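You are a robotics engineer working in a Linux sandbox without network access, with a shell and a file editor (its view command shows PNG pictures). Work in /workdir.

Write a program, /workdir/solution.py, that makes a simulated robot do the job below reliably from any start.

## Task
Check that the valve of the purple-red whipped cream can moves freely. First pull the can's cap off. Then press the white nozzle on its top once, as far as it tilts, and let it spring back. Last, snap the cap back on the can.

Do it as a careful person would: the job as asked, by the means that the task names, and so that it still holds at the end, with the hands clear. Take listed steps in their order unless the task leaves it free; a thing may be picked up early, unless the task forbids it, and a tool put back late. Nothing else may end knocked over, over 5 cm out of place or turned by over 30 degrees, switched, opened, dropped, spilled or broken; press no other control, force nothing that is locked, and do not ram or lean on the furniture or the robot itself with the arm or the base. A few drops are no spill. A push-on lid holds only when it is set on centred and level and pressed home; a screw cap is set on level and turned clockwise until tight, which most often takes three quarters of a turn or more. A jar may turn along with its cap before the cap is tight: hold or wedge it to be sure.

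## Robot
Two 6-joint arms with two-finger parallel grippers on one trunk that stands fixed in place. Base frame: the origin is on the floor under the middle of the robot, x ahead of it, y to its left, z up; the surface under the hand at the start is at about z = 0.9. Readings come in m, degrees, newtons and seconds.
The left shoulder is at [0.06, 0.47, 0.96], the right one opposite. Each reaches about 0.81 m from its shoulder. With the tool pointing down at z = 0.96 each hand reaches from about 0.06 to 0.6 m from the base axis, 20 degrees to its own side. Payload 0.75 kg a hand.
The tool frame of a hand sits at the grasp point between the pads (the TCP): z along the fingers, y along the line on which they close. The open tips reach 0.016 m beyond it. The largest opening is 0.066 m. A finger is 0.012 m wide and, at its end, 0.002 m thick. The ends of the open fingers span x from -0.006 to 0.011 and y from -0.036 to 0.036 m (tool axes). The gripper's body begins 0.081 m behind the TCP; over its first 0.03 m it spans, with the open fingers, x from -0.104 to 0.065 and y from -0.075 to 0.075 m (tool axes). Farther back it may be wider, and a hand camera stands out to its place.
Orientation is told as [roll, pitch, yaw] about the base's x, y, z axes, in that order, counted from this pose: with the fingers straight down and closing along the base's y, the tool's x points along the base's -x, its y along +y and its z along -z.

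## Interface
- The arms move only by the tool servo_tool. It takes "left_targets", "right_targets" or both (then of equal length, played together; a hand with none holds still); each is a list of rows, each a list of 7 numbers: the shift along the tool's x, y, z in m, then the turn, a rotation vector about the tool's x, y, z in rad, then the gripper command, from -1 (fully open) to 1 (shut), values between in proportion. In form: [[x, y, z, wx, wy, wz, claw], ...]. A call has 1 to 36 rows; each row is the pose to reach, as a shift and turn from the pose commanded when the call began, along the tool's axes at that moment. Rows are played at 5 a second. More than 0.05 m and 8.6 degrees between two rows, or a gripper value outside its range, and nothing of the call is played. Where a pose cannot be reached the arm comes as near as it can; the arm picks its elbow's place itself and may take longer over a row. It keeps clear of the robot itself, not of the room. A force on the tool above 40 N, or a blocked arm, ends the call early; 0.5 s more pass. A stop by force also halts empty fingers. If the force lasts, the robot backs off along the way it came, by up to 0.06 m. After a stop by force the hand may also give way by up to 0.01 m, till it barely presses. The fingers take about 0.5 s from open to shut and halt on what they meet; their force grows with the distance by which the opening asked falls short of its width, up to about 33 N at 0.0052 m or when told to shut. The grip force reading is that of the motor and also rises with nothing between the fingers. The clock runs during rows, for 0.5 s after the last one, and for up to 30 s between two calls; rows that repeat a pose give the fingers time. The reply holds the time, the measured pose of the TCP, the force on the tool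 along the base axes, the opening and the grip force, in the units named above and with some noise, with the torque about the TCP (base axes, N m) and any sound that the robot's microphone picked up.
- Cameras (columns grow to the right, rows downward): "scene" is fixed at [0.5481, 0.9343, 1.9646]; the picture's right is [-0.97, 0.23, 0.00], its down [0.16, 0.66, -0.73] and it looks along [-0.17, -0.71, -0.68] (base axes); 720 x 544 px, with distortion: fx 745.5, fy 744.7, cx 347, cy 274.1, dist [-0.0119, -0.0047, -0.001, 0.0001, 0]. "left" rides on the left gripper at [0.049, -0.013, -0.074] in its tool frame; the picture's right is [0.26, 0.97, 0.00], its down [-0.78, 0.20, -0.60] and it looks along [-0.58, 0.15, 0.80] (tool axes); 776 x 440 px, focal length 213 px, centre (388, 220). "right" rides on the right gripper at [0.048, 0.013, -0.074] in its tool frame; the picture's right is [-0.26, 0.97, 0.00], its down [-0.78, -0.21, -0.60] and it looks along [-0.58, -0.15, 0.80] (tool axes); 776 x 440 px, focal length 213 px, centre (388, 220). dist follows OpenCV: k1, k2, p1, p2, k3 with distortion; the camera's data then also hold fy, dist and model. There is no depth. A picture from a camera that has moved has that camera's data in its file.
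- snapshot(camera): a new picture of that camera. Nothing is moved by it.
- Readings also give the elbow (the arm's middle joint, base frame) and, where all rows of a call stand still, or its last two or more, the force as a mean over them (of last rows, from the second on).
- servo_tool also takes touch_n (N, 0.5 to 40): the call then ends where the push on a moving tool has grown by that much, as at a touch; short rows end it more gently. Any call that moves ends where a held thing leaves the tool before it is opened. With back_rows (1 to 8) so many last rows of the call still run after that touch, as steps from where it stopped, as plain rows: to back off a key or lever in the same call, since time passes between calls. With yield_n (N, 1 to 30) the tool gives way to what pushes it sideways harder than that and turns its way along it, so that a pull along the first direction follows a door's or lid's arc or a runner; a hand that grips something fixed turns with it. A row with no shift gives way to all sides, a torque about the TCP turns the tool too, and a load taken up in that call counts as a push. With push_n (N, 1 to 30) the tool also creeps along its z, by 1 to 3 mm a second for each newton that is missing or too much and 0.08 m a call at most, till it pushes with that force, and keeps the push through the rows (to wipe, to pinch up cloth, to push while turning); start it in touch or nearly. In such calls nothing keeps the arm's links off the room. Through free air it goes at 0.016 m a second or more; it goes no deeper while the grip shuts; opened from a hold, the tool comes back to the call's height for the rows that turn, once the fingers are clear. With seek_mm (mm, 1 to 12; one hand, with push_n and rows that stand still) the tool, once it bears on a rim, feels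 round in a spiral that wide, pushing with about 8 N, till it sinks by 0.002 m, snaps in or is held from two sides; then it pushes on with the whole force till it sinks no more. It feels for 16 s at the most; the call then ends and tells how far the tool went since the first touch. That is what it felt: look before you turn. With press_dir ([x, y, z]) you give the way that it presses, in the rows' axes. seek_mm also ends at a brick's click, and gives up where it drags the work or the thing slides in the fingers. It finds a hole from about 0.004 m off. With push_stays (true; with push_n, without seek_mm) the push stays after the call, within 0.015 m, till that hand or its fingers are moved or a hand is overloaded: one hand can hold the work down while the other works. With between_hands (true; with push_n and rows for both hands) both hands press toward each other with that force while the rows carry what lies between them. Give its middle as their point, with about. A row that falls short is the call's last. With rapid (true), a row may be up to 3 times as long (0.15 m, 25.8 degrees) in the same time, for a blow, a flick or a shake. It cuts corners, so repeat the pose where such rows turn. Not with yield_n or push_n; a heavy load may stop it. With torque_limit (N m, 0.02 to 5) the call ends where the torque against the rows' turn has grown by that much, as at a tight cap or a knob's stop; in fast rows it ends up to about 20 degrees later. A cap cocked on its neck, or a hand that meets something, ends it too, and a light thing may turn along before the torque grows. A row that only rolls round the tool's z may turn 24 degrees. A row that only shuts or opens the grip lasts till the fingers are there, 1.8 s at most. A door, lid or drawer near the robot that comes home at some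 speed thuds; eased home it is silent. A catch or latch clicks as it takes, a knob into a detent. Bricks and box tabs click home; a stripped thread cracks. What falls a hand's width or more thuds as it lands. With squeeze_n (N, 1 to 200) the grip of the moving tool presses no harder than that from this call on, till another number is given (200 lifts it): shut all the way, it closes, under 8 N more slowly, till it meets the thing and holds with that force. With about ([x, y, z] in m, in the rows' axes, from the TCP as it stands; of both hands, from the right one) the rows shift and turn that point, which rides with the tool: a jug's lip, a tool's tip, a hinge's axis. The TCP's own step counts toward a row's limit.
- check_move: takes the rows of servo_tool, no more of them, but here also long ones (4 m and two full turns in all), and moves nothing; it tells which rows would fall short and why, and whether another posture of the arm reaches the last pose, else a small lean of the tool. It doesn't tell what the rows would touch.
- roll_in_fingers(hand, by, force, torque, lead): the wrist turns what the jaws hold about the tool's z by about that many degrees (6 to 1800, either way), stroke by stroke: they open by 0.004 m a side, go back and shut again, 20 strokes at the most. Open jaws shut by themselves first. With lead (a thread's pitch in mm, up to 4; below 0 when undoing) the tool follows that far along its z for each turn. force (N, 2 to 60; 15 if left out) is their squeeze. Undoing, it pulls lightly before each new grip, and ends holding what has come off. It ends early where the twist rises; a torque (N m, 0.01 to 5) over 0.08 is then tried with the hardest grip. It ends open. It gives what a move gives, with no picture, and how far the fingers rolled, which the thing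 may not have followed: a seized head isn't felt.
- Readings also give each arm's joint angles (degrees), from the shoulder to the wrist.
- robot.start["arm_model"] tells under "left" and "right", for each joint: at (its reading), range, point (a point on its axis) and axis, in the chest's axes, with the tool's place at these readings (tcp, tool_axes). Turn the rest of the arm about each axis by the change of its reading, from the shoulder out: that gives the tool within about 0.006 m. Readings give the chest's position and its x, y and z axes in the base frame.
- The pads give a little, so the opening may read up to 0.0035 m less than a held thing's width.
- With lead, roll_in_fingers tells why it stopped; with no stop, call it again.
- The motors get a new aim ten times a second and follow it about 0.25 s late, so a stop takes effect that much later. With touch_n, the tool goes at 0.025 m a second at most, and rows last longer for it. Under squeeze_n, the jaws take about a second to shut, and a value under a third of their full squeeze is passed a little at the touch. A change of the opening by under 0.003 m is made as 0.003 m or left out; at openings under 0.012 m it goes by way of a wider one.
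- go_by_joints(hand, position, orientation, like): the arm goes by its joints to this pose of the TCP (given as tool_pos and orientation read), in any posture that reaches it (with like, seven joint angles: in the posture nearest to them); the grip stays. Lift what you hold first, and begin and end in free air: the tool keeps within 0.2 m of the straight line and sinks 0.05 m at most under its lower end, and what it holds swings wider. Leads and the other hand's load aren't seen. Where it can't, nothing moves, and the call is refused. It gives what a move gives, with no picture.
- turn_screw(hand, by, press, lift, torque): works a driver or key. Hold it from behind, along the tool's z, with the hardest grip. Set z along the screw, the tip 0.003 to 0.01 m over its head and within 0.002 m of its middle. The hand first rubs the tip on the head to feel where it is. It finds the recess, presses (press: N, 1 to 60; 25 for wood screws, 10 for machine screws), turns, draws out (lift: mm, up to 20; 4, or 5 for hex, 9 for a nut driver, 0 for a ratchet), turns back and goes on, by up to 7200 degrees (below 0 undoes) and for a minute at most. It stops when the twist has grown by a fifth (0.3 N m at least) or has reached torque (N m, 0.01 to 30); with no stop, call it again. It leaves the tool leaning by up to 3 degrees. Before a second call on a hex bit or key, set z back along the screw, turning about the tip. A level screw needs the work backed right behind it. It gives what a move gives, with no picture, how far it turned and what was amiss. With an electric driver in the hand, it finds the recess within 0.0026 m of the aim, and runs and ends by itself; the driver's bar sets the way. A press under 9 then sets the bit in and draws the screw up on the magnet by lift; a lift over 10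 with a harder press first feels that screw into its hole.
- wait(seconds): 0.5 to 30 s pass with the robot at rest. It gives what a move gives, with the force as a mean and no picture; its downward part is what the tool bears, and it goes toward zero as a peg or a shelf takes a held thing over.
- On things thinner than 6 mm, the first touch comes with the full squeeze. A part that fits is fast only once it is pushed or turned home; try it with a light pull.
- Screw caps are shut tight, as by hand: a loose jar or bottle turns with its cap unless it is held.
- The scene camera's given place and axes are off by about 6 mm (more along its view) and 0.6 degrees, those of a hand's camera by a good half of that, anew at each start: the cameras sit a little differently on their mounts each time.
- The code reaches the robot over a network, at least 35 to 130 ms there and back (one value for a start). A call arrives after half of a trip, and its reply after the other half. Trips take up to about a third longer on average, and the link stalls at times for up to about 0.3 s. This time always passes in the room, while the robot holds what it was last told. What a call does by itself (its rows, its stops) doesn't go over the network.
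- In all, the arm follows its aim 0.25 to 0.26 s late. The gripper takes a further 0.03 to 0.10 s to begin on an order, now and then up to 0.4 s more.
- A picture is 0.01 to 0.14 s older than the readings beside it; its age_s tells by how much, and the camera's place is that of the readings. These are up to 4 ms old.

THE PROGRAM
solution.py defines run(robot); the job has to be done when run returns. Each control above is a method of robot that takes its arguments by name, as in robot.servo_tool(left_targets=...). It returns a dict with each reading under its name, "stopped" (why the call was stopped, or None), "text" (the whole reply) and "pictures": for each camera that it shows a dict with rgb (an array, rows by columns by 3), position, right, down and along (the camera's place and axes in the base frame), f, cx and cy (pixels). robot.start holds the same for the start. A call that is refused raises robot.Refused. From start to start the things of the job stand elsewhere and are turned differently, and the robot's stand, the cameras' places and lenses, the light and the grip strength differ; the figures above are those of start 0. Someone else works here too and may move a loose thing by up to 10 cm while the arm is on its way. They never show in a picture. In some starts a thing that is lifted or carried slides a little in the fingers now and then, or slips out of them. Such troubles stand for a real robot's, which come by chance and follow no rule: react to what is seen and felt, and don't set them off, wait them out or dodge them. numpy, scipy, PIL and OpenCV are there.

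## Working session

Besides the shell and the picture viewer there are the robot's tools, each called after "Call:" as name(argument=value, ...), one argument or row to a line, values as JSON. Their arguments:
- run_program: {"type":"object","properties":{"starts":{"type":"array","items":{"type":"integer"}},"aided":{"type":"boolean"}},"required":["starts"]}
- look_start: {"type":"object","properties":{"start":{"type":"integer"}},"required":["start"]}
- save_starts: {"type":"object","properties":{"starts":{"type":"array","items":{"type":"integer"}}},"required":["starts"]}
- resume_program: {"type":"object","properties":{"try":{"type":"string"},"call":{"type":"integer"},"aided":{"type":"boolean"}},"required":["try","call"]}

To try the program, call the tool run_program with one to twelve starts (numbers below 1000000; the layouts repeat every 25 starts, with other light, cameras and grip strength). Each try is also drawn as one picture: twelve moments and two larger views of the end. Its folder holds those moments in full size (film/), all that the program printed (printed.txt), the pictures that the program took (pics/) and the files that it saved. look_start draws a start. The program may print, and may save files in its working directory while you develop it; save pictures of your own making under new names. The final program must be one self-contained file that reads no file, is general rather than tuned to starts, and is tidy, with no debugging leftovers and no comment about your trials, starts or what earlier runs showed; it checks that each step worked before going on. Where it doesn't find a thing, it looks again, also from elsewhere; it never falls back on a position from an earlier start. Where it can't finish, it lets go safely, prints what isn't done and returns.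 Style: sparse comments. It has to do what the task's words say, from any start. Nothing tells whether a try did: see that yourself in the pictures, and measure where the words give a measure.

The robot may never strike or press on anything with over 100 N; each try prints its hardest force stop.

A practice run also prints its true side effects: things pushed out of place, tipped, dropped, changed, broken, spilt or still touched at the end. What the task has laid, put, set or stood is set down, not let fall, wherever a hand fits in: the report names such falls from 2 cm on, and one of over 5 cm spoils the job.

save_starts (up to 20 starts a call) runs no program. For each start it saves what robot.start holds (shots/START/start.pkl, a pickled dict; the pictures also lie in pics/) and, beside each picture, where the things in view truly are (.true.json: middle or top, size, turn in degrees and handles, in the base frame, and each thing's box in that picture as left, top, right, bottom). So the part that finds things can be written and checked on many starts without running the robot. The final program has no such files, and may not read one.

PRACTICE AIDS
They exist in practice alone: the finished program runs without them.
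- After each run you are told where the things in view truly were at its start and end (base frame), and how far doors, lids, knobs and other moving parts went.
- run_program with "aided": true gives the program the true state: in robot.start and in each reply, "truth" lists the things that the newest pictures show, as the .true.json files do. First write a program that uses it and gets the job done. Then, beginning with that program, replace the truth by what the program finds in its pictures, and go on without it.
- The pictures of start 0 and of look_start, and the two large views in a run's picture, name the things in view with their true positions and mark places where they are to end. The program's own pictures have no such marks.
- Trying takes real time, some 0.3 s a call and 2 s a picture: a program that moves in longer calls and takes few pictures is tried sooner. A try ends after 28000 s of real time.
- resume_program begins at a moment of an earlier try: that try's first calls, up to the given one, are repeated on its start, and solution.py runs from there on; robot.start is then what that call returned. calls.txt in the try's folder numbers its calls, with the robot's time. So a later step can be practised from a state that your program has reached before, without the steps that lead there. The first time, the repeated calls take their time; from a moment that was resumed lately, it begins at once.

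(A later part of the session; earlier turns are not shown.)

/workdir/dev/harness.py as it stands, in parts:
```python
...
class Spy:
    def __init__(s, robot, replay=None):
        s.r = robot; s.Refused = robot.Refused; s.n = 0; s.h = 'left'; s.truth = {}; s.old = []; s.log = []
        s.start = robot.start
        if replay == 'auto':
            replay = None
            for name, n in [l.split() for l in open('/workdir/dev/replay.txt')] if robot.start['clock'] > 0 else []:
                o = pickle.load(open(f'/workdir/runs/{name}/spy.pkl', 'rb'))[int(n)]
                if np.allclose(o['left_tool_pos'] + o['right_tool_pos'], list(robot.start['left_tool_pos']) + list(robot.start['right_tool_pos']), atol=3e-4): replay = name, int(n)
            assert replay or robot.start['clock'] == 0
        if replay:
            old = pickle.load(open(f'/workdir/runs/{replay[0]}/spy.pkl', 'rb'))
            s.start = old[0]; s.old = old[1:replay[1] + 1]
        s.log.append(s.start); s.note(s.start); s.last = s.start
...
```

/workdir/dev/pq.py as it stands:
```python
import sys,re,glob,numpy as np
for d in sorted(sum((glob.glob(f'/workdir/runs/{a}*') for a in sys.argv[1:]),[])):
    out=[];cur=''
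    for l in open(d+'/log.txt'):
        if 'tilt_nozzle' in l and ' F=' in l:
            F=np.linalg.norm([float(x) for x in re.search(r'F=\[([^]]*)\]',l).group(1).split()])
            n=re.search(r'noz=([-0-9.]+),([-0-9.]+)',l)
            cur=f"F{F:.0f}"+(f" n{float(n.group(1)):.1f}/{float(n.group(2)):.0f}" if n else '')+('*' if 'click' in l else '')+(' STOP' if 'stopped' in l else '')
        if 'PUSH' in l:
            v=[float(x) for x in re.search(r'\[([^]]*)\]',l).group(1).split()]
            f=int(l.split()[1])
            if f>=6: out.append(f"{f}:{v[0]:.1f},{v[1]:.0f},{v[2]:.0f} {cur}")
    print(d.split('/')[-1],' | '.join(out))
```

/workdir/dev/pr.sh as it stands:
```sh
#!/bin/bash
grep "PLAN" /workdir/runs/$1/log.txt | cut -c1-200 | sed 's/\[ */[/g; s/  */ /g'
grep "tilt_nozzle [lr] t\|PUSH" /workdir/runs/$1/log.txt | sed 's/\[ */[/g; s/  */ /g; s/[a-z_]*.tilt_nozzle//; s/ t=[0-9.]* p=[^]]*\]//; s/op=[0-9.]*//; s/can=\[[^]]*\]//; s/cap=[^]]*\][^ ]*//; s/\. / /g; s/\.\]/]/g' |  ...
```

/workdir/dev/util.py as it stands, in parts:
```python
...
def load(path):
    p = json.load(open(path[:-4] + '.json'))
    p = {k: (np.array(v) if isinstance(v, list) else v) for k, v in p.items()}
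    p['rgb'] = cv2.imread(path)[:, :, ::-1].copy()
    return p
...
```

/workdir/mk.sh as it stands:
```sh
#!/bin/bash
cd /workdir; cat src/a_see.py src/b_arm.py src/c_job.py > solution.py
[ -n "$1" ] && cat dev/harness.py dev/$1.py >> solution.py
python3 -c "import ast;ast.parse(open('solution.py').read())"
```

Call:
run_program(
  starts=[49,50,51,52,53,54,55,56,57,58,59,60],
)

```text
start 49: the program ran to its end; ended at 113 s after 99 calls; force stops 0; side effects: none; picture: runs/041_start49/film.png
truly, at the start (base frame, m): whipped cream can middle [0.351, -0.084, 0.984], turned -158.0 degrees; can cap middle [0.351, -0.084, 1.088], turned -158.0 degrees; measuring jug middle [0.375, 0.74, 0.972], turned -80.0 degrees; stemless glass middle [0.67, 0.49, 0.96], turned -92.0 degrees
truly, at the end (base frame, m): whipped cream can middle [0.35, -0.084, 0.984], turned -156.0 degrees; can cap middle [0.35, -0.084, 1.088], turned -159.0 degrees; banana slice middle [0.685, -0.098, 0.937], turned 74.0 degrees
truly, parts that move: cream nozzle turns from 0 (shut) to 14 (open) degrees: -0 at the start, -0 to 14 on the way, 0 at the end; valve stem turns from -14 (shut) to 14 (open) degrees: -0 at the start, -0.8 to 3.3 on the way, -0 at the end

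start 50: the program ran to its end; ended at 110 s after 104 calls; force stops 0; side effects: none; picture: runs/041_start50/film.png
truly, at the start (base frame, m): whipped cream can middle [0.446, -0.182, 0.984], turned -17.0 degrees; can cap middle [0.446, -0.182, 1.088], turned -17.0 degrees; measuring jug middle [0.375, 0.69, 0.972], turned -80.0 degrees; kitchen scale tare button middle [0.498, 0.599, 0.919], slid to -0.0 (shut 0.0, open 0.002); kitchen scale middle [0.58, 0.66, 0.909], turned -86.0 degrees; stemless glass middle [0.67, 0.44, 0.96], turned -92.0 degrees
truly, at the end (base frame, m): whipped cream can middle [0.445, -0.183, 0.984], turned -16.0 degrees; can cap middle [0.445, -0.183, 1.088], turned -17.0 degrees; banana slice middle [0.685, -0.148, 0.937], turned 74.0 degrees; banana slice middle [0.697, -0.119, 0.934], turned -38.0 degrees; banana slice middle [0.717, -0.098, 0.931], turned -120.0 degrees; banana slice middle [0.716, -0.146, 0.931], turned 46.0 degrees; banana slice middle [0.716, -0.176, 0.939], turned -150.0 degrees; banana slice middle [0.751, -0.059, 0.936], turned 159.0 degrees; embossed plate middle [0.752, -0.124, 0.929], turned -78.0 degrees; banana slice middle [0.747, -0.171, 0.932], turned 129.0 degrees; glass of banana pudding middle [0.765, 0.023, 0.98], turned -92.0 degrees; banana slice middle [0.768, -0.118, 0.939], turned 99.0 degrees; banana slice middle [0.776, -0.084, 0.932], turned 74.0 degrees; banana slice middle [0.778, -0.116, 0.94], turned -81.0 degrees; banana slice middle [0.78, -0.054, 0.94], turned -10.0 degrees; banana slice middle [0.778, -0.148, 0.946], turned -93.0 degrees
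truly, parts that move: kitchen scale tare button slides from 0 (shut) to 2 (open) mm: -0 at the start, -0 to -0 on the way, -0 at the end; cream nozzle turns from 0 (shut) to 14 (open) degrees: 0 at the start, 0 to 14 on the way, 0 at the end; valve stem turns from -14 (shut) to 14 (open) degrees: -0 at the start, -1.5 to -0 on the way, 0 at the end

start 51: the program ran to its end; ended at 129 s after 122 calls; force stops 0; side effects: none; picture: runs/041_start51/film.png
truly, at the start (base frame, m): whipped cream can middle [0.443, -0.074, 0.984], turned -116.0 degrees; can cap middle [0.443, -0.074, 1.088], turned -116.0 degrees; measuring jug middle [0.375, 0.64, 0.972], turned -80.0 degrees; kitchen scale tare button middle [0.498, 0.549, 0.919], slid to -0.0 (shut 0.0, open 0.002); kitchen scale middle [0.58, 0.61, 0.909], turned -86.0 degrees; stemless glass middle [0.67, 0.39, 0.96], turned -92.0 degrees
truly, at the end (base frame, m): whipped cream can middle [0.442, -0.074, 0.984], turned -116.0 degrees; can cap middle [0.442, -0.074, 1.088], turned -122.0 degrees; banana slice middle [0.685, -0.198, 0.937], turned 74.0 degrees; banana slice middle [0.697, -0.169, 0.934], turned -38.0 degrees; banana slice middle [0.716, -0.226, 0.939], turned -150.0 degrees; banana slice middle [0.716, -0.196, 0.931], turned 46.0 degrees; banana slice middle [0.717, -0.148, 0.931], turned -120.0 degrees; banana slice middle [0.747, -0.221, 0.932], turned 129.0 degrees; embossed plate middle [0.752, -0.174, 0.929], turned -78.0 degrees; banana slice middle [0.751, -0.109, 0.936], turned 159.0 degrees; glass of banana pudding middle [0.765, -0.027, 0.98], turned -92.0 degrees; banana slice middle [0.768, -0.168, 0.939], turned 99.0 degrees; banana slice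 middle [0.778, -0.198, 0.946], turned -93.0 degrees; banana slice middle [0.776, -0.2, 0.939], turned -176.0 degrees; banana slice middle [0.778, -0.166, 0.94], turned -81.0 degrees; banana slice middle [0.775, -0.2, 0.931], turned 101.0 degrees
truly, parts that move: kitchen scale tare button slides from 0 (shut) to 2 (open) mm: -0 at the start, -0 to -0 on the way, -0 at the end; cream nozzle turns from 0 (shut) to 14 (open) degrees: 0 at the start, 0 to 14 on the way, 0 at the end; valve stem turns from -14 (shut) to 14 (open) degrees: -0 at the start, -0 to 3.6 on the way, -0 at the end

start 52: the program ran to its end; ended at 113 s after 103 calls; force stops 0; side effects: none; picture: runs/041_start52/film.png
truly, at the start (base frame, m): whipped cream can middle [0.438, -0.126, 0.984], turned -76.0 degrees; can cap middle [0.438, -0.126, 1.088], turned -76.0 degrees; measuring jug middle [0.375, 0.64, 0.972], turned -80.0 degrees; kitchen scale tare button middle [0.498, 0.549, 0.919], slid to -0.0 (shut 0.0, open 0.002); kitchen scale middle [0.58, 0.61, 0.909], turned -86.0 degrees; stemless glass middle [0.67, 0.39, 0.96], turned -92.0 degrees; top utensil unit drawer middle [0.523, 0.48, 0.78], slid to 0.0 (shut 0.0, open 0.475)
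truly, at the end (base frame, m): whipped cream can middle [0.442, -0.124, 0.984], turned -83.0 degrees; can cap middle [0.442, -0.124, 1.088], turned -69.0 degrees; banana slice middle [0.685, -0.198, 0.937], turned 74.0 degrees; banana slice middle [0.697, -0.169, 0.934], turned -38.0 degrees; banana slice middle [0.717, -0.148, 0.931], turned -120.0 degrees; glass of banana pudding middle [0.765, -0.027, 0.98], turned -92.0 degrees; banana slice middle [0.751, -0.109, 0.936], turned 159.0 degrees; banana slice middle [0.716, -0.226, 0.939], turned -150.0 degrees; banana slice middle [0.716, -0.196, 0.931], turned 46.0 degrees; banana slice middle [0.78, -0.104, 0.94], turned -10.0 degrees; embossed plate middle [0.752, -0.174, 0.929], turned -78.0 degrees; banana slice middle [0.776, -0.134, 0.932], turned 74.0 degrees; banana slice middle [0.747, -0.221, 0.932], turned 129.0 degrees; banana slice middle [0.768, -0.168, 0.939], turned 99.0 degrees; banana slice middle [0.778, -0.166, 0.94], turned -81.0 degrees; banana slice middle [0.788, -0.166, 0.94], turned -81.0 degrees
truly, parts that move: kitchen scale tare button slides from 0 (shut) to 2 (open) mm: -0 at the start, -0 to -0 on the way, -0 at the end; top utensil unit drawer slides from 0 (shut) to 475 (open) mm: 0 at the start, 0 to 0 on the way, 0 at the end; cream nozzle turns from 0 (shut) to 14 (open) degrees: -0 at the start, -0 to 14 on the way, 0 at the end; valve stem turns from -14 (shut) to 14 (open) degrees: -0 at the start, -2.3 to 1 on the way, -0 at the end

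start 53: the program ran to its end; ended at 139 s after 123 calls; force stops 1, the hardest at 40 N; side effects: none; picture: runs/041_start53/film.png
truly, at the start (base frame, m): whipped cream can middle [0.55, -0.02, 0.984], turned -132.0 degrees
truly, at the end (base frame, m): whipped cream can middle [0.55, -0.021, 0.984], turned -134.0 degrees; can cap middle [0.55, -0.021, 1.088], turned -106.0 degrees; banana slice middle [0.885, -0.048, 0.937], turned 74.0 degrees
truly, parts that move: cream nozzle turns from 0 (shut) to 14 (open) degrees: -0 at the start, -0 to 13.8 on the way, 0 at the end; valve stem turns from -14 (shut) to 14 (open) degrees: -0 at the start, -1.1 to 1 on the way, 0 at the end

start 54: the program ran to its end; ended at 123 s after 104 calls; force stops 0; side effects: none; picture: runs/041_start54/film.png
truly, at the start (base frame, m): whipped cream can middle [0.392, 0.021, 0.984], turned 73.0 degrees; can cap middle [0.392, 0.021, 1.088], turned 73.0 degrees; stand mixer beater middle [0.67, -0.46, 1.031], turned to 0.0 degrees (shut 0.0, open 180.0); mixer bowl middle [0.67, -0.478, 1.016], turned -90.0 degrees
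truly, at the end (base frame, m): whipped cream can middle [0.391, 0.021, 0.984], turned 74.0 degrees; can cap middle [0.391, 0.021, 1.088], turned 71.0 degrees; banana slice middle [0.685, -0.048, 0.937], turned 74.0 degrees; banana slice middle [0.697, -0.019, 0.934], turned -38.0 degrees; banana slice middle [0.716, -0.076, 0.939], turned -150.0 degrees; banana slice middle [0.716, -0.046, 0.931], turned 46.0 degrees; banana slice middle [0.717, 0.002, 0.931], turned -120.0 degrees; banana slice middle [0.747, -0.071, 0.932], turned 129.0 degrees; embossed plate middle [0.752, -0.024, 0.929], turned -78.0 degrees; banana slice middle [0.768, -0.018, 0.939], turned 99.0 degrees; banana slice middle [0.751, 0.041, 0.936], turned 159.0 degrees; banana slice middle [0.777, -0.08, 0.934], turned -65.0 degrees; banana slice middle [0.778, -0.048, 0.946], turned -93.0 degrees
truly, parts that move: stand mixer beater turns from 0 (shut) to 180 (open) degrees: 0 at the start, 0 to 0 on the way, 0 at the end; cream nozzle turns from 0 (shut) to 14 (open) degrees: -0 at the start, -0 to 14 on the way, 0 at the end; valve stem turns from -14 (shut) to 14 (open) degrees: 0 at the start, -0.4 to 1.2 on the way, 0 at the end

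start 55: the program ran to its end; ended at 117 s after 108 calls; force stops 0; side effects: none; picture: runs/041_start55/film.png
truly, at the start (base frame, m): whipped cream can middle [0.405, 0.076, 0.984], turned 124.0 degrees; can cap middle [0.405, 0.076, 1.088], turned 124.0 degrees; stand mixer beater middle [0.72, -0.56, 1.031], turned to 0.0 degrees (shut 0.0, open 180.0)
truly, at the end (base frame, m): whipped cream can middle [0.405, 0.077, 0.984], turned 124.0 degrees; can cap middle [0.405, 0.077, 1.088], turned 129.0 degrees; banana slice middle [0.735, -0.148, 0.937], turned 74.0 degrees
truly, parts that move: stand mixer beater turns from 0 (shut) to 180 (open) degrees: 0 at the start, 0 to 0 on the way, 0 at the end; cream nozzle turns from 0 (shut) to 14 (open) degrees: 0 at the start, 0 to 14 on the way, 0 at the end; valve stem turns from -14 (shut) to 14 (open) degrees: -0 at the start, -0.3 to 2.2 on the way, -0 at the end

start 56: the program ran to its end; ended at 124 s after 111 calls; force stops 0; side effects: none; picture: runs/041_start56/film.png
truly, at the start (base frame, m): whipped cream can middle [0.448, 0.095, 0.984], turned -141.0 degrees; can cap middle [0.448, 0.095, 1.088], turned -141.0 degrees; stand mixer beater middle [0.67, -0.56, 1.031], turned to 0.0 degrees (shut 0.0, open 180.0); mixer bowl middle [0.67, -0.578, 1.016], turned -90.0 degrees
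truly, at the end (base frame, m): whipped cream can middle [0.445, 0.097, 0.984], turned -139.0 degrees; can cap middle [0.445, 0.097, 1.088], turned -150.0 degrees; banana slice middle [0.685, -0.148, 0.937], turned 74.0 degrees; banana slice middle [0.697, -0.119, 0.934], turned -38.0 degrees; banana slice middle [0.717, -0.098, 0.931], turned -120.0 degrees; banana slice middle [0.716, -0.146, 0.931], turned 46.0 degrees; vanilla wafer middle [0.767, 0.01, 1.005], turned -92.0 degrees; banana slice middle [0.716, -0.176, 0.939], turned -150.0 degrees; banana slice middle [0.751, -0.059, 0.936], turned 159.0 degrees; glass of banana pudding middle [0.765, 0.023, 0.98], turned -92.0 degrees; embossed plate middle [0.752, -0.124, 0.929], turned -78.0 degrees; banana slice middle [0.747, -0.171, 0.932], turned 129.0 degrees; banana slice middle [0.768, -0.118, 0.939], turned 99.0 degrees; banana slice middle [0.78, -0.054, 0.94], turned -10.0 degrees; banana slice middle [0.776, -0.084, 0.932], turned 74.0 degrees; banana slice middle [0.778, -0.116, 0.94], turned -81.0 degrees
truly, parts that move: stand mixer beater turns from 0 (shut) to 180 (open) degrees: 0 at the start, 0 to 0 on the way, 0 at the end; cream nozzle turns from 0 (shut) to 14 (open) degrees: -0 at the start, -0 to 14 on the way, 0 at the end; valve stem turns from -14 (shut) to 14 (open) degrees: 0 at the start, -1.5 to 1.3 on the way, -0 at the end

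start 57: the program ran to its end; ended at 121 s after 110 calls; force stops 0; side effects: none; picture: runs/041_start57/film.png
truly, at the start (base frame, m): whipped cream can middle [0.379, -0.115, 0.984], turned -12.0 degrees; can cap middle [0.379, -0.115, 1.088], turned -12.0 degrees; measuring jug middle [0.375, 0.69, 0.972], turned -80.0 degrees; kitchen scale tare button middle [0.498, 0.599, 0.919], slid to -0.0 (shut 0.0, open 0.002); kitchen scale middle [0.58, 0.66, 0.909], turned -86.0 degrees; stemless glass middle [0.67, 0.44, 0.96], turned -92.0 degrees
truly, at the end (base frame, m): whipped cream can middle [0.382, -0.114, 0.984], turned -12.0 degrees; can cap middle [0.382, -0.114, 1.088], turned -13.0 degrees; banana slice middle [0.685, -0.148, 0.937], turned 74.0 degrees; banana slice middle [0.697, -0.119, 0.934], turned -38.0 degrees; banana slice middle [0.717, -0.098, 0.931], turned -120.0 degrees; banana slice middle [0.716, -0.146, 0.931], turned 46.0 degrees
truly, parts that move: kitchen scale tare button slides from 0 (shut) to 2 (open) mm: -0 at the start, -0 to -0 on the way, -0 at the end; cream nozzle turns from 0 (shut) to 14 (open) degrees: 0 at the start, 0 to 14 on the way, 0 at the end; valve stem turns from -14 (shut) to 14 (open) degrees: -0 at the start, -0 to 3 on the way, 0 at the end

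start 58: the program ran to its end; ended at 116 s after 108 calls; force stops 0; side effects: none; picture: runs/041_start58/film.png
truly, at the start (base frame, m): whipped cream can middle [0.477, 0.034, 0.984], turned 4.0 degrees; can cap middle [0.477, 0.034, 1.088], turned 4.0 degrees; stand mixer beater middle [0.67, -0.51, 1.031], turned to 0.0 degrees (shut 0.0, open 180.0); mixer bowl middle [0.67, -0.528, 1.016], turned -90.0 degrees
truly, at the end (base frame, m): whipped cream can middle [0.477, 0.034, 0.984], turned 4.0 degrees; can cap middle [0.477, 0.034, 1.088], turned 6.0 degrees; banana slice middle [0.685, -0.098, 0.937], turned 74.0 degrees; banana slice middle [0.697, -0.069, 0.934], turned -38.0 degrees; banana slice middle [0.716, -0.126, 0.939], turned -150.0 degrees; banana slice middle [0.717, -0.048, 0.931], turned -120.0 degrees; banana slice middle [0.716, -0.096, 0.931], turned 46.0 degrees; banana slice middle [0.747, -0.121, 0.932], turned 129.0 degrees; embossed plate middle [0.752, -0.074, 0.929], turned -78.0 degrees; banana slice middle [0.751, -0.009, 0.936], turned 159.0 degrees; banana slice middle [0.768, -0.068, 0.939], turned 99.0 degrees; glass of banana pudding middle [0.765, 0.073, 0.98], turned -92.0 degrees; banana slice middle [0.778, -0.098, 0.946], turned -93.0 degrees; banana slice middle [0.776, -0.1, 0.939], turned -176.0 degrees; banana slice middle [0.778, -0.066, 0.94], turned -81.0 degrees; banana slice middle [0.775, -0.1, 0.931], turned 101.0 degrees
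truly, parts that move: stand mixer beater turns from 0 (shut) to 180 (open) degrees: 0 at the start, 0 to 0 on the way, 0 at the end; cream nozzle turns from 0 (shut) to 14 (open) degrees: 0 at the start, 0 to 14 on the way, 0 at the end; valve stem turns from -14 (shut) to 14 (open) degrees: -0 at the start, -0.9 to 3.5 on the way, -0 at the end

start 59: the program ran to its end; ended at 124 s after 108 calls; force stops 0; side effects: none; picture: runs/041_start59/film.png
truly, at the start (base frame, m): whipped cream can middle [0.471, -0.095, 0.984], turned 110.0 degrees; can cap middle [0.471, -0.095, 1.088], turned 110.0 degrees; measuring jug middle [0.375, 0.69, 0.972], turned -80.0 degrees; kitchen scale tare button middle [0.498, 0.599, 0.919], slid to -0.0 (shut 0.0, open 0.002); kitchen scale middle [0.58, 0.66, 0.909], turned -86.0 degrees; stemless glass middle [0.67, 0.44, 0.96], turned -92.0 degrees
truly, at the end (base frame, m): whipped cream can middle [0.468, -0.096, 0.984], turned 109.0 degrees; can cap middle [0.468, -0.096, 1.088], turned 112.0 degrees; banana slice middle [0.685, -0.148, 0.937], turned 74.0 degrees; banana slice middle [0.697, -0.119, 0.934], turned -38.0 degrees; banana slice middle [0.717, -0.098, 0.931], turned -120.0 degrees; glass of banana pudding middle [0.765, 0.023, 0.98], turned -92.0 degrees; banana slice middle [0.716, -0.176, 0.939], turned -150.0 degrees; banana slice middle [0.751, -0.059, 0.936], turned 159.0 degrees; banana slice middle [0.716, -0.146, 0.931], turned 46.0 degrees; embossed plate middle [0.752, -0.124, 0.929], turned -78.0 degrees; banana slice middle [0.78, -0.054, 0.94], turned -10.0 degrees; banana slice middle [0.776, -0.084, 0.932], turned 74.0 degrees; banana slice middle [0.768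, -0.118, 0.939], turned 99.0 degrees; banana slice middle [0.778, -0.116, 0.94], turned -81.0 degrees; banana slice middle [0.788, -0.116, 0.94], turned -81.0 degrees; banana slice middle [0.778, -0.148, 0.946], turned -93.0 degrees
truly, parts that move: kitchen scale tare button slides from 0 (shut) to 2 (open) mm: -0 at the start, -0 to -0 on the way, -0 at the end; cream nozzle turns from 0 (shut) to 14 (open) degrees: 0 at the start, 0 to 14 on the way, 0 at the end; valve stem turns from -14 (shut) to 14 (open) degrees: 0 at the start, -0.2 to 1.7 on the way, -0 at the end

start 60: the program ran to its end; ended at 118 s after 102 calls; force stops 0; side effects: none; picture: runs/041_start60/film.png
truly, at the start (base frame, m): whipped cream can middle [0.376, -0.042, 0.984], turned -54.0 degrees; can cap middle [0.376, -0.042, 1.088], turned -54.0 degrees; measuring jug middle [0.325, 0.64, 0.972], turned -80.0 degrees; kitchen scale tare button middle [0.448, 0.549, 0.919], slid to -0.0 (shut 0.0, open 0.002); kitchen scale middle [0.53, 0.61, 0.909], turned -86.0 degrees; stemless glass middle [0.62, 0.39, 0.96], turned -92.0 degrees; banana slice middle [0.635, -0.198, 0.937], turned 74.0 degrees; top utensil unit drawer middle [0.473, 0.48, 0.78], slid to 0.0 (shut 0.0, open 0.475); banana slice middle [0.647, -0.169, 0.934], turned -38.0 degrees
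truly, at the end (base frame, m): whipped cream can middle [0.375, -0.043, 0.984], turned -54.0 degrees; can cap middle [0.375, -0.043, 1.088], turned -55.0 degrees; banana slice middle [0.635, -0.198, 0.937], turned 74.0 degrees; banana slice middle [0.647, -0.169, 0.934], turned -38.0 degrees; banana slice middle [0.667, -0.148, 0.931], turned -120.0 degrees; banana slice middle [0.666, -0.226, 0.939], turned -150.0 degrees; banana slice middle [0.666, -0.196, 0.931], turned 46.0 degrees; glass of banana pudding middle [0.715, -0.027, 0.98], turned -92.0 degrees; banana slice middle [0.701, -0.109, 0.936], turned 159.0 degrees; banana slice middle [0.697, -0.221, 0.932], turned 129.0 degrees; embossed plate middle [0.702, -0.174, 0.929], turned -78.0 degrees; stemless glass middle [0.62, 0.39, 0.96], turned -92.0 degrees; serving spoon middle [0.706, 0.251, 0.913], turned -6.0 degrees
truly, parts that move: kitchen scale tare button slides from 0 (shut) to 2 (open) mm: -0 at the start, -0 to -0 on the way, -0 at the end; top utensil unit drawer slides from 0 (shut) to 475 (open) mm: 0 at the start, 0 to 0 on the way, 0 at the end; cream nozzle turns from 0 (shut) to 14 (open) degrees: -0 at the start, -0 to 14 on the way, 0 at the end; valve stem turns from -14 (shut) to 14 (open) degrees: 0 at the start, -1.2 to 1.5 on the way, 0 at the end
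```

```bash
cd /workdir && grep "NOTE\|Not done\|Error" runs/041_*/log.txt | cut -c1-160; python3 dev/sz.py 041; python3 dev/pq.py 041 | sed 's/ 6:.*\(|[^|]*|[^|]*|[^|]*\)$/ \1/'
```

```text
49  set(4) r0.8 z2.5 t3; push(1) r0.6 z0.7 t1 F 4 17 17 29* 
50  set(4) r0.3 z1.7 t1; push(1) r0.3 z1.2 t1 F 5 12 21* 
51  set(6) r0.3 z1.0 t2; push(1) r0.3 z1.0 t2 F 14 16 15 21* 
52  set(4) r0.5 z2.4 t2; push(1) r0.6 z0.9 t2 F 6 18 22* 
53  set(5) r1.2 z2.2 t4; push(1) r0.6 z0.8 t2 F 5 16 21 22* 
54  set(4) r0.2 z1.5 t2; push(1) r0.8 z1.4 t3 F 6 14 21 16* 
55  set(3) r0.3 z2.5 t1; push(1) r0.8 z0.8 t2 F 9 13 13 22* 
56  set(3) r0.2 z3.5 t1; push(2) r0.9 z2.5 t2 F 4 15 24 29* 
57  set(4) r0.2 z3.1 t1; push(1) r0.7 z0.8 t1 F 6 14 16 25* 
58  set(4) r1.0 z2.2 t4; push(1) r0.5 z1.0 t2 F -1 9 17* 
59  set(5) r1.2 z1.9 t2; push(1) r1.1 z0.2 t1 F 9 11 26 24* 
60  set(4) r0.9 z1.9 t1; push(1) r0.7 z1.8 t2 F 8 14 24* 
041_start49 | 14:8.4,-0,0 F16 | 16:8.4,-1,0 F26 | 18:8.5,-1,0 F20
041_start50 | 18:8.2,-1,1 F17 | 20:7.9,-1,1 F18 | 22:7.9,-1,1 F21
041_start51 | 30:9.3,-3,2 F28 | 32:9.3,-3,2 F29 | 34:9.1,-2,2 F35
041_start52 | 22:9.2,-0,-0 F25 | 24:9.2,-0,-0 F21 | 26:9.4,1,-1 F21
041_start53 | 26:7.2,-0,0 F26 | 28:7.7,-0,-0 F27 | 30:1.1,0,0 F12 STOP
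041_start54 | 16:8.0,-0,0 F32 | 18:8.1,0,0 F23 | 20:8.1,0,0 F24
041_start55 | 26:11.4,1,1 F26 | 28:11.5,1,1 F31 | 30:11.6,1,1 F31
041_start56 | 16:8.2,1,-0 F18 | 18:8.3,0,-0 F24 | 20:8.3,0,0 F21
041_start57 | 18:9.7,-2,1 F15 | 20:9.5,-1,1 F19 | 22:9.5,-2,1 F19
041_start58 | 22:8.7,1,2 F24 | 24:8.5,0,1 F20 | 26:8.6,2,2 F24
041_start59 | 14:7.5,-0,0 F19 | 16:7.5,-0,0 F16 | 18:7.7,0,0 F18
041_start60 | 18:8.0,0,0 F20 | 20:7.9,0,0 F21 | 22:8.0,0,1 F21
```

```bash
cd /workdir && for s in 53 51 55; do dev/pr.sh 041_start$s 150 | cut -d' ' -f2- | sed 's/stopped.*PUSH/STOP PUSH/'; done; grep -m1 -n "tilt_nozzle" runs/041_start53/log.txt | cut -c1-50
```

```text
PLAN turn=-134 holder=right cost=5.0 side=-1 shift=False askew=-2 [0.1 50.7 0. ] [0.1 50.7 0. ] [1.9 -44.5 26. ] [2.8 -52.5 28. ]
 l F=[4 0 3]    PUSH 2 [1 -0.1 1.6] [0.2 0 0 0.1 -0 0.1] [1.5 2 16.4] [0.5 -0.3 0.6]
 l F=[-13 14 -4]    PUSH 4 [1.3 -0.9 -0.9] [0.2 -0.1 0.5 0.5 -0.1 -0.2] [-5.1 -2.1 16.1] [0.6 -0.2 0.6]
 l F=[3 6 2]    PUSH 6 [1.9 -0.7 -1.2] [0.3 -0.1 0.4 0.1 -0.1 0.5] [-6.3 -1.9 15.6] [0.6 -0.2 0.6]
 l F=[-7 14 -4]    PUSH 8 [2.6 -0.7 -1 ] [0.4 0 0.2 -0.2 0.1 0.9] [-7.1 -1.4 14.8] [0.6 -0.2 0.6]
 l F=[15 2 7]    PUSH 10 [3.9 -0.5 -0.6] [0.5 0 0.2 -0.3 -0.1 0.8] [-11 -7.4 11.8] [0.4 0 0.6]
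 l F=[-3 18 -6]  ['heard: click']   PUSH 12 [4.8 -0.4 -0.6] [0.7 0 0.2 -0.8 -0.1 1.2] [-10.9 -8.7 11.6] [0.3 -0.1 0.6]
 l F=[2 14 -4]    PUSH 14 [6 -0.2 -0.4] [0.8 -0 0.4 -0.7 -0.7 0.8] [-14 -10.2 13 ] [-0.1 0 0.5]
 l F=[-1 20 -5]    PUSH 16 [6.2 -0.6 -0.3] [0.9 0 0.2 -1 -0.3 0.9] [-14.7 -11.1 13 ] [-0.1 0 0.5]
 l F=[7 17 -2]    PUSH 18 [6.4 -0.7 -0.2] [0.9 0 0.1 -0.9 -0.2 0.8] [-14.7 -9.5 16.4] [-0.1 0 0.5]
 l F=[12 16 1]    PUSH 20 [6.7 -0.5 0.1] [0.9 0.1 -0.1 -0.9 -0.2 0.9] [-13.9 -12.1 15.9] [-0.2 0.1 0.5]
 l F=[25 8 8]    PUSH 22 [6.6 -0.4 -0.2] [1 0 0.2 -1 -0.7 1 ] [-13.8 -13.1 14.4] [-0.6 0.4 0.5]
 l F=[17 17 4]    PUSH 24 [6.7 -0 -0.1] [1.1 0 0.2 -1.1 -0.7 1.6] [-15.4 -13.1 14.2] [-0.3 0.1 0.5]
 l F=[13 22 2]    PUSH 26 [7.2 -0.4 0.1] [1 0 0 -0.7 -0.3 1.1] [-13.8 -15.4 14.3] [-0.1 0 0.5]
 l F=[19 19 5]    PUSH 28 [7.7 -0.5 -0 ] [1.1 0 0.1 -0.7 -0.3 0.8] [-13.9 -16.4 13.1] [-0.2 -0.1 0.5]
 l F=[10 -5 4]  stopped in row 3 (left hand): the force on the tool passed its limit at 40 N (the readings are from after the stop); the commanded
 l F=[-14 10 -6]   
PLAN turn=-117 holder=right cost=2.1 side=-1 shift=False askew=9 [0.1 54.3 0. ] [0.1 54.3 0. ] [1. -54.6 34. ] [0.6 -46.6 28. ]
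 l F=[3 0 5]    PUSH 2 [1.7 -2 1.4] [0.2 0 0.1 0.4 0.2 -0.3] [0.4 -1.3 15.4] [0.2 0 0.2]
 l F=[-5 10 1]    PUSH 4 [1.5 -2 -1.5] [0.2 0.2 0.1 0.7 0.6 -0.5] [1.8 -2 11.4] [0.1 0.1 0.2]
 l F=[1 6 6]    PUSH 6 [1.5 -1.7 -2 ] [0.2 0.4 -0.2 0.2 1 -0.1] [3.2 -2.1 14.7] [0.1 0 0.1]
 l F=[-4 14 0]    PUSH 8 [2.2 -2.2 -2 ] [0.3 0.5 -0.4 0.5 1.1 -0.5] [-2.7 -6.1 14.6] [0.2 0 0.1]
 l F=[-7 22 -4]    PUSH 10 [2.4 -1.8 -1.9] [0.4 0.6 -0.7 0.2 1.4 -0.3] [1.9 -6.5 12.1] [0.2 0 0.1]
 l F=[6 3 4]    PUSH 12 [4.4 -1.3 0.7] [0.5 0.6 -0.7 0.1 0.8 -0.7] [-2.3 -9.1 13.1] [0.3 -0.1 0.1]
 l F=[9 2 5]    PUSH 14 [5.3 -1.7 0.9] [0.5 0.5 -0.7 0.4 0.7 -0.9] [-1.7 -12 12.3] [0.3 -0.1 0.1]
 l F=[0 17 -3]  ['heard: click']   PUSH 16 [6.4 -2.8 1.3] [0.6 0.6 -0.8 0.9 0.7 -1.7] [-3.6 -13.6 13.3] [0.3 -0.1 0.1]
 l F=[10 7 6]    PUSH 18 [6.6 -2.4 1.6] [0.6 0.6 -0.9 1.1 0.6 -1.9] [-4.5 -14.5 11.2] [0.9 -0.1 0 ]
 l F=[7 14 5]    PUSH 20 [7.9 -3 2 ] [0.7 0.6 -0.8 0.9 0.4 -1.5] [-7.6 -17.3 12.7] [0.9 -0.1 -0 ]
 l F=[13 13 9]    PUSH 22 [8.9 -2.4 1.4] [0.8 0.6 -0.8 1 0.4 -1.6] [-7.1 -18.4 12.5] [0.9 -0.1 -0 ]
 l F=[7 20 4]    PUSH 24 [8.9 -2.5 1.8] [0.8 0.6 -0.5 0.6 -0.1 -1 ] [-10.7 -20.6 11.1] [0.7 -0.1 0 ]
 l F=[10 18 8]    PUSH 26 [9.3 -2.8 1.8] [0.8 0.6 -0.6 0.5 0 -0.9] [-10.6 -20.1 11 ] [0.7 -0.1 0 ]
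 l F=[7 25 7]    PUSH 28 [9.5 -3.3 2 ] [0.8 0.6 -0.6 1.3 -0.1 -1.4] [-11.7 -22.3 12.5] [0.7 -0.2 0.2]
 l F=[10 24 9]    PUSH 30 [9.3 -3.2 1.8] [0.8 0.6 -0.6 1.3 -0.2 -1.1] [-9.3 -20.8 14.6] [0.5 -0.2 0.2]
 l F=[15 20 14]    PUSH 32 [9.3 -3.2 1.7] [0.8 0.6 -0.7 1.5 -0.1 -1.3] [-9.3 -20.5 16 ] [0.5 -0.2 0.2]
 l F=[9 32 10]    PUSH 34 [9.1 -2.1 1.8] [0.7 0.8 -0.7 1.6 -0.4 -1.1] [-10.2 -19.3 15.9] [0.5 -0.1 0.2]
 l F=[9 -13 4]   
PLAN turn=123 holder=left cost=0.8 side=1 shift=False askew=-7 [0. -49.1 0. ] [0. -49.1 0. ] [0.3 57.7 34. ] [0.3 49.7 28. ]
 r F=[2 2 1]    PUSH 2 [1.1 1.3 0.9] [0.4 -0 -0 -0.5 -0 0.5] [-1.6 3 10.5] [-0.1 -1.2 0.4]
 r F=[-2 -9 0]    PUSH 4 [2.4 1.2 1.1] [0.5 0 -0.1 -1.1 -0.1 1 ] [-3.6 7.3 10.5] [-0.1 -1.1 0.4]
 r F=[-1 -14 1]    PUSH 6 [2.8 0.7 0.7] [0.7 0.1 -0.2 -1.9 0 1.9] [-1.9 10.6 12.9] [-0 -0.9 0.4]
 r F=[-3 -20 2]    PUSH 8 [4 0.4 0.8] [0.9 0.1 -0.2 -2.8 -0.1 2.6] [-3 11 12.7] [0.1 -0.8 0.4]
 r F=[-2 -23 1]    PUSH 10 [4.7 0.2 1.1] [1.1 0.2 -0.2 -3.5 -0.1 3.3] [-0.7 14.8 13.8] [0.1 -0.8 0.4]
 r F=[4 -14 2]  ['heard: click']   PUSH 12 [5.5 -0.1 0.6] [1.1 0.2 -0.3 -3.4 0.1 3.1] [-5.1 15.5 16.4] [0.6 -0.3 0.2]
 r F=[6 -11 5]    PUSH 14 [7 0.5 0.7] [1.4 0.2 -0.3 -4.2 0.1 3.7] [-4.9 16 16.3] [0.9 -0.1 0.2]
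 r F=[12 -5 10]    PUSH 16 [8.7 0.9 0.8] [1.5 0.3 -0.4 -3.9 0.1 3.3] [-7.3 17.5 13.9] [1.2 0.4 0.2]
 r F=[6 -24 1]    PUSH 18 [8.9 1 1 ] [1.6 0.3 -0.4 -4.5 0 3.9] [-8.4 20.3 12.3] [1.2 0.4 0.2]
 r F=[6 -23 4]    PUSH 20 [9.5 1.4 1.1] [1.6 0.2 -0.3 -4 0 3.6] [-11.3 19.5 12.5] [1.2 0.5 0.2]
 r F=[9 -19 6]    PUSH 22 [10.9 1.4 1 ] [1.7 0.3 -0.3 -3.8 -0.2 3.4] [-14.5 23.5 13.1] [0.9 0.3 0.3]
 r F=[12 -20 10]    PUSH 24 [10.7 1.1 1.1] [1.7 0.3 -0.3 -4.2 -0.3 4.3] [-13 17.7 12.7] [0.8 0.2 0.3]
 r F=[12 -20 11]    PUSH 26 [11.4 1.4 1.2] [1.6 0.3 -0.2 -3.5 -0.5 3.4] [-11.8 19.1 17 ] [0.8 0.2 0.3]
 r F=[10 -28 7]    PUSH 28 [11.5 1.3 1.3] [1.7 0.3 -0.3 -3.6 -0.4 3.7] [-13.3 19.2 16.6] [0.7 0.1 0.3]
 r F=[12 -28 8]    PUSH 30 [11.6 0.9 1.4] [1.6 0.3 -0.2 -3.6 -0.8 3.9] [-13.1 18.7 17.1] [0.4 -0.3 0.3]
 r F=[6 10 2]   
86:#49 press_nozzle/tilt_nozzle l t=60.5 p=[ 574.5
```

```bash
cd /workdir && printf '041_start53 48\n' >> dev/replay.txt; grep -m1 "tilt_nozzle" runs/041_start51/log.txt | cut -c1-50;  ./mk.sh x3
```

```text
#44 press_nozzle/tilt_nozzle l t=51.5 p=[ 466.9  -
```

Call:
resume_program(
  try="041_start53",
  call=48,
  aided=true,
)

```text
start 53: the program crashed; ended at 59 s after 0 calls; force stops 0; side effects: cream can is still touched; cream can/cap is still touched; picture: runs/042_start53/film.png
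truly, at the start (base frame, m): whipped cream can middle [0.55, -0.02, 0.984], turned -132.0 degrees
truly, at the end (base frame, m): whipped cream can middle [0.549, -0.02, 0.984], turned -132.0 degrees; cream nozzle middle [0.549, -0.02, 1.083], turned to 0.0 degrees (shut 0.0, open 14.0); can cap middle [0.574, -0.009, 1.112], turned -134.0 degrees; banana slice middle [0.885, -0.048, 0.937], turned 74.0 degrees; banana slice middle [0.897, -0.019, 0.934], turned -38.0 degrees; banana slice middle [0.916, -0.076, 0.939], turned -150.0 degrees; banana slice middle [0.916, -0.046, 0.931], turned 46.0 degrees; banana slice middle [0.917, 0.002, 0.931], turned -120.0 degrees; banana slice middle [0.947, -0.071, 0.932], turned 129.0 degrees; banana slice middle [0.951, 0.041, 0.936], turned 159.0 degrees; embossed plate middle [0.952, -0.024, 0.929], turned -78.0 degrees; banana slice middle [0.968, -0.018, 0.939], turned 99.0 degrees; glass of banana pudding middle [0.965, 0.123, 0.98], turned -92.0 degrees; banana slice middle [0.978, -0.048, 0.946], turned -93.0 degrees; banana slice middle [0.978, -0.016, 0.94], turned -81.0 degrees; banana slice middle [0.976, -0.05, 0.939], turned -176.0 degrees
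truly, parts that move: cream nozzle turns from 0 (shut) to 14 (open) degrees: 0 at the start, 0 to 0 on the way, 0 at the end
Traceback (most recent call last):
  File "solution.py", line 1108, in run
    def run(robot): dev_run(robot, body, 'auto')
                    ~~~~~~~^^^^^^^^^^^^^^^^^^^^^
  File "solution.py", line 1102, in dev_run
    out = sys.stdout; sys.stdout = open('log.txt', 'w'); spy = Spy(robot, replay); SPY[:] = [spy]; spy_on()
                                                               ~~~^^^^^^^^^^^^^^^
  File "solution.py", line 1031, in __init__
    assert replay or robot.start['clock'] == 0
           ^^^^^^^^^^^^^^^^^^^^^^^^^^^^^^^^^^^
AssertionError
```

```bash
cd /workdir && python3 dev/pq.py 042; ls runs/042_start53/pics | tail -5; grep "tilt_nozzle l t" runs/042_start53/log.txt | sed 's/.*can=/can=/' | cut -c1-110
```

```text
042_start53 ls: cannot access 'runs/042_start53/pics': No such file or directory
```

```bash
cd /workdir && grep "^#4[5-9] " runs/041_start53/log.txt | cut -c1-110; sed -n 45,49p runs/041_start53/calls.txt; cat runs/042_start53/calls.txt | tail -3; python3 - <<'E'
import pickle
o=pickle.load(open('/workdir/runs/041_start53/spy.pkl','rb'))
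for i in (46,47,48): print(i,o[i]['left_tool_pos'],o[i]['right_tool_pos'],o[i]['clock'])
E
```

```text
#45 press_nozzle/move l t=56.4 p=[ 580.7    8.4 1112.8] F=[ 21 -14   4] op=33.5   
#46 press_nozzle/glance snap left
#47 press_nozzle/move l t=58.0 p=[ 576.3    3.8 1114.4] F=[-18  14  -5] op=33.5   
#48 press_nozzle/move l t=59.3 p=[ 576.1    3.3 1114.5] F=[-16  10  -3] op=33.5   
#49 press_nozzle/tilt_nozzle l t=60.5 p=[ 574.5    1.5 1114.5] F=[4 0 3] op=33.3   
45 56.4 s servo_tool
46 56.5 s snapshot
47 58.0 s servo_tool
48 59.3 s servo_tool
49 60.5 s servo_tool
46 56.5 s snapshot
47 58.0 s servo_tool
48 59.3 s servo_toolTraceback (most recent call last):
  File "<stdin>", line 3, in <module>
KeyError: 'left_tool_pos'
```

```bash
cd /workdir && sed -i "s/list(robot.start\['right_tool_pos'\]), atol=3e-4): replay/list(robot.start['right_tool_pos']), atol=3e-3) and abs(o['clock'] - robot.start['clock']) < 0.6: replay/" dev/harness.py && ./mk.sh x3 && grep -c "atol=3e-3" solution.py
```

```text
1
```

Call:
resume_program(
  try="041_start53",
  call=48,
  aided=true,
)

```text
start 53: the program ran to its end; ended at 91 s after 31 calls; force stops 0; side effects: cream can is still touched; cream can/cap is still touched; picture: runs/043_start53/film.png
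truly, at the start (base frame, m): whipped cream can middle [0.55, -0.02, 0.984], turned -132.0 degrees
truly, at the end (base frame, m): whipped cream can middle [0.55, -0.02, 0.984], turned -133.0 degrees; cream nozzle middle [0.55, -0.02, 1.083], turned to 0.0 degrees (shut 0.0, open 14.0); can cap middle [0.582, -0.003, 1.111], turned -134.0 degrees; valve stem middle [0.55, -0.02, 1.068], turned to -0.0 degrees (shut -14.0, open 14.0); banana slice middle [0.885, -0.048, 0.937], turned 74.0 degrees; banana slice middle [0.897, -0.019, 0.934], turned -38.0 degrees; banana slice middle [0.917, 0.002, 0.931], turned -120.0 degrees; banana slice middle [0.916, -0.076, 0.939], turned -150.0 degrees; banana slice middle [0.916, -0.046, 0.931], turned 46.0 degrees; banana slice middle [0.951, 0.041, 0.936], turned 159.0 degrees; banana slice middle [0.947, -0.071, 0.932], turned 129.0 degrees; embossed plate middle [0.952, -0.024, 0.929], turned -78.0 degrees; banana slice middle [0.968, -0.018, 0.939], turned 99.0 degrees; glass of banana pudding middle [0.965, 0.123, 0.98], turned -92.0 degrees; banana slice middle [0.978, -0.016, 0.94], turned -81.0 degrees; banana slice middle [0.978, -0.048, 0.946], turned -93.0 degrees
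truly, parts that move: cream nozzle turns from 0 (shut) to 14 (open) degrees: 0 at the start, 0 to 14 on the way, 0 at the end; valve stem turns from -14 (shut) to 14 (open) degrees: -0 at the start, -0.7 to 1.9 on the way, -0 at the end
```

```bash
cd /workdir && python3 dev/pq.py 043; ls runs/043_start53/pics | tail -5; grep "tilt_nozzle l t" runs/043_start53/log.txt | sed 's/.* p=/p=/; s/\[ */[/g; s/  */ /g' | cut -c1-150
```

```text
043_start53 6:2.2,0,-0 F20 n4.4/-0 | 8:4.0,0,-1 F11 n7.3/-0 | 10:4.2,0,-0 F25 n7.9/-0 | 12:5.1,0,-0 F19 n9.8/-0* | 14:6.0,-0,-0 F18 n11.4/1 | 16:6.4,-0,-0 F19 n11.5/2 | 18:6.7,-1,-1 F18 n12.5/2 | 20:6.9,-0,-1 F20 n12.6/0 | 22:7.0,-0,-1 F23 n12.9/0 | 24:7.7,0,-1 F22 n13.8/1 | 26:7.4,-0,-1 F24 n14.0/1 | 28:7.7,-1,-0 F31 n13.7/2
089_left.png
091_left.json
091_left.png
095_left.json
095_left.png
p=[574.7 1.3 1114.1] F=[4 -1 2] op=33.3 can=[549 -20 984]/0/-132.0 cap=[573 -11 1112]/16/-134.0 noz=1.5,0.2 
p=[574.5 0.5 1113.8] F=[13 -4 8] op=33.3 can=[549 -20 984]/0/-132.0 cap=[573 -11 1111]/16/-134.0 noz=2.7,-0.0 
p=[573.9 -0. 1113. ] F=[16 -4 11] op=33.3 can=[549 -20 984]/0/-132.0 cap=[572 -12 1111]/16/-134.0 noz=4.4,-0.3 
p=[572.9 -1.3 1112.5] F=[-2 11 1] op=33.3 can=[549 -20 984]/0/-132.0 cap=[571 -13 1110]/16/-134.0 noz=7.3,-0.3 
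p=[573.1 -1.9 1112.4] F=[21 -3 14] op=33.3 can=[549 -20 984]/0/-132.0 cap=[571 -13 1110]/16/-134.0 noz=7.9,-0.3 
p=[572.3 -2.5 1112.4] F=[17 1 8] op=33.3 can=[549 -20 984]/0/-132.0 cap=[570 -14 1110]/16/-134.0 noz=9.8,-0.2 ['heard: click'] 
p=[571.2 -3. 1112.5] F=[-2 18 -3] op=33.3 can=[549 -20 984]/0/-132.0 cap=[569 -14 1110]/16/-134.0 noz=11.4,1.2 
p=[571. -3.2 1112.6] F=[16 10 4] op=33.3 can=[550 -20 984]/0/-132.0 cap=[569 -15 1110]/15/-134.0 noz=11.5,1.6 
p=[570.3 -3.5 1112.6] F=[5 17 0] op=33.3 can=[550 -20 984]/0/-132.0 cap=[569 -15 1110]/16/-134.0 noz=12.5,1.8 
p=[570.9 -4.3 1112.6] F=[18 8 4] op=33.3 can=[550 -20 984]/0/-132.0 cap=[569 -16 1110]/16/-134.0 noz=12.6,0.2 
p=[570.7 -4.4 1112.7] F=[18 13 5] op=33.3 can=[550 -20 984]/0/-132.0 cap=[569 -16 1110]/16/-134.0 noz=12.9,0.5 
p=[570.1 -4.7 1112.8] F=[11 19 0] op=33.2 can=[550 -20 984]/0/-132.0 cap=[568 -16 1110]/16/-134.0 noz=13.8,0.7 
p=[569.7 -4.6 1112.9] F=[10 22 -2] op=33.2 can=[550 -20 984]/0/-132.0 cap=[568 -16 1110]/16/-135.0 noz=14.0,1.4 
p=[569.3 -4.1 1112.9] F=[3 31 -4] op=33.2 can=[550 -20 984]/0/-132.0 cap=[568 -15 1110]/15/-134.0 noz=13.7,1.8 
p=[577.8 5.6 1114.8] F=[-14 9 -8] op=33.3 can=[550 -20 984]/0/-133.0 cap=[576 -6 1112]/17/-134.0 noz=0.0,-0.0 
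```

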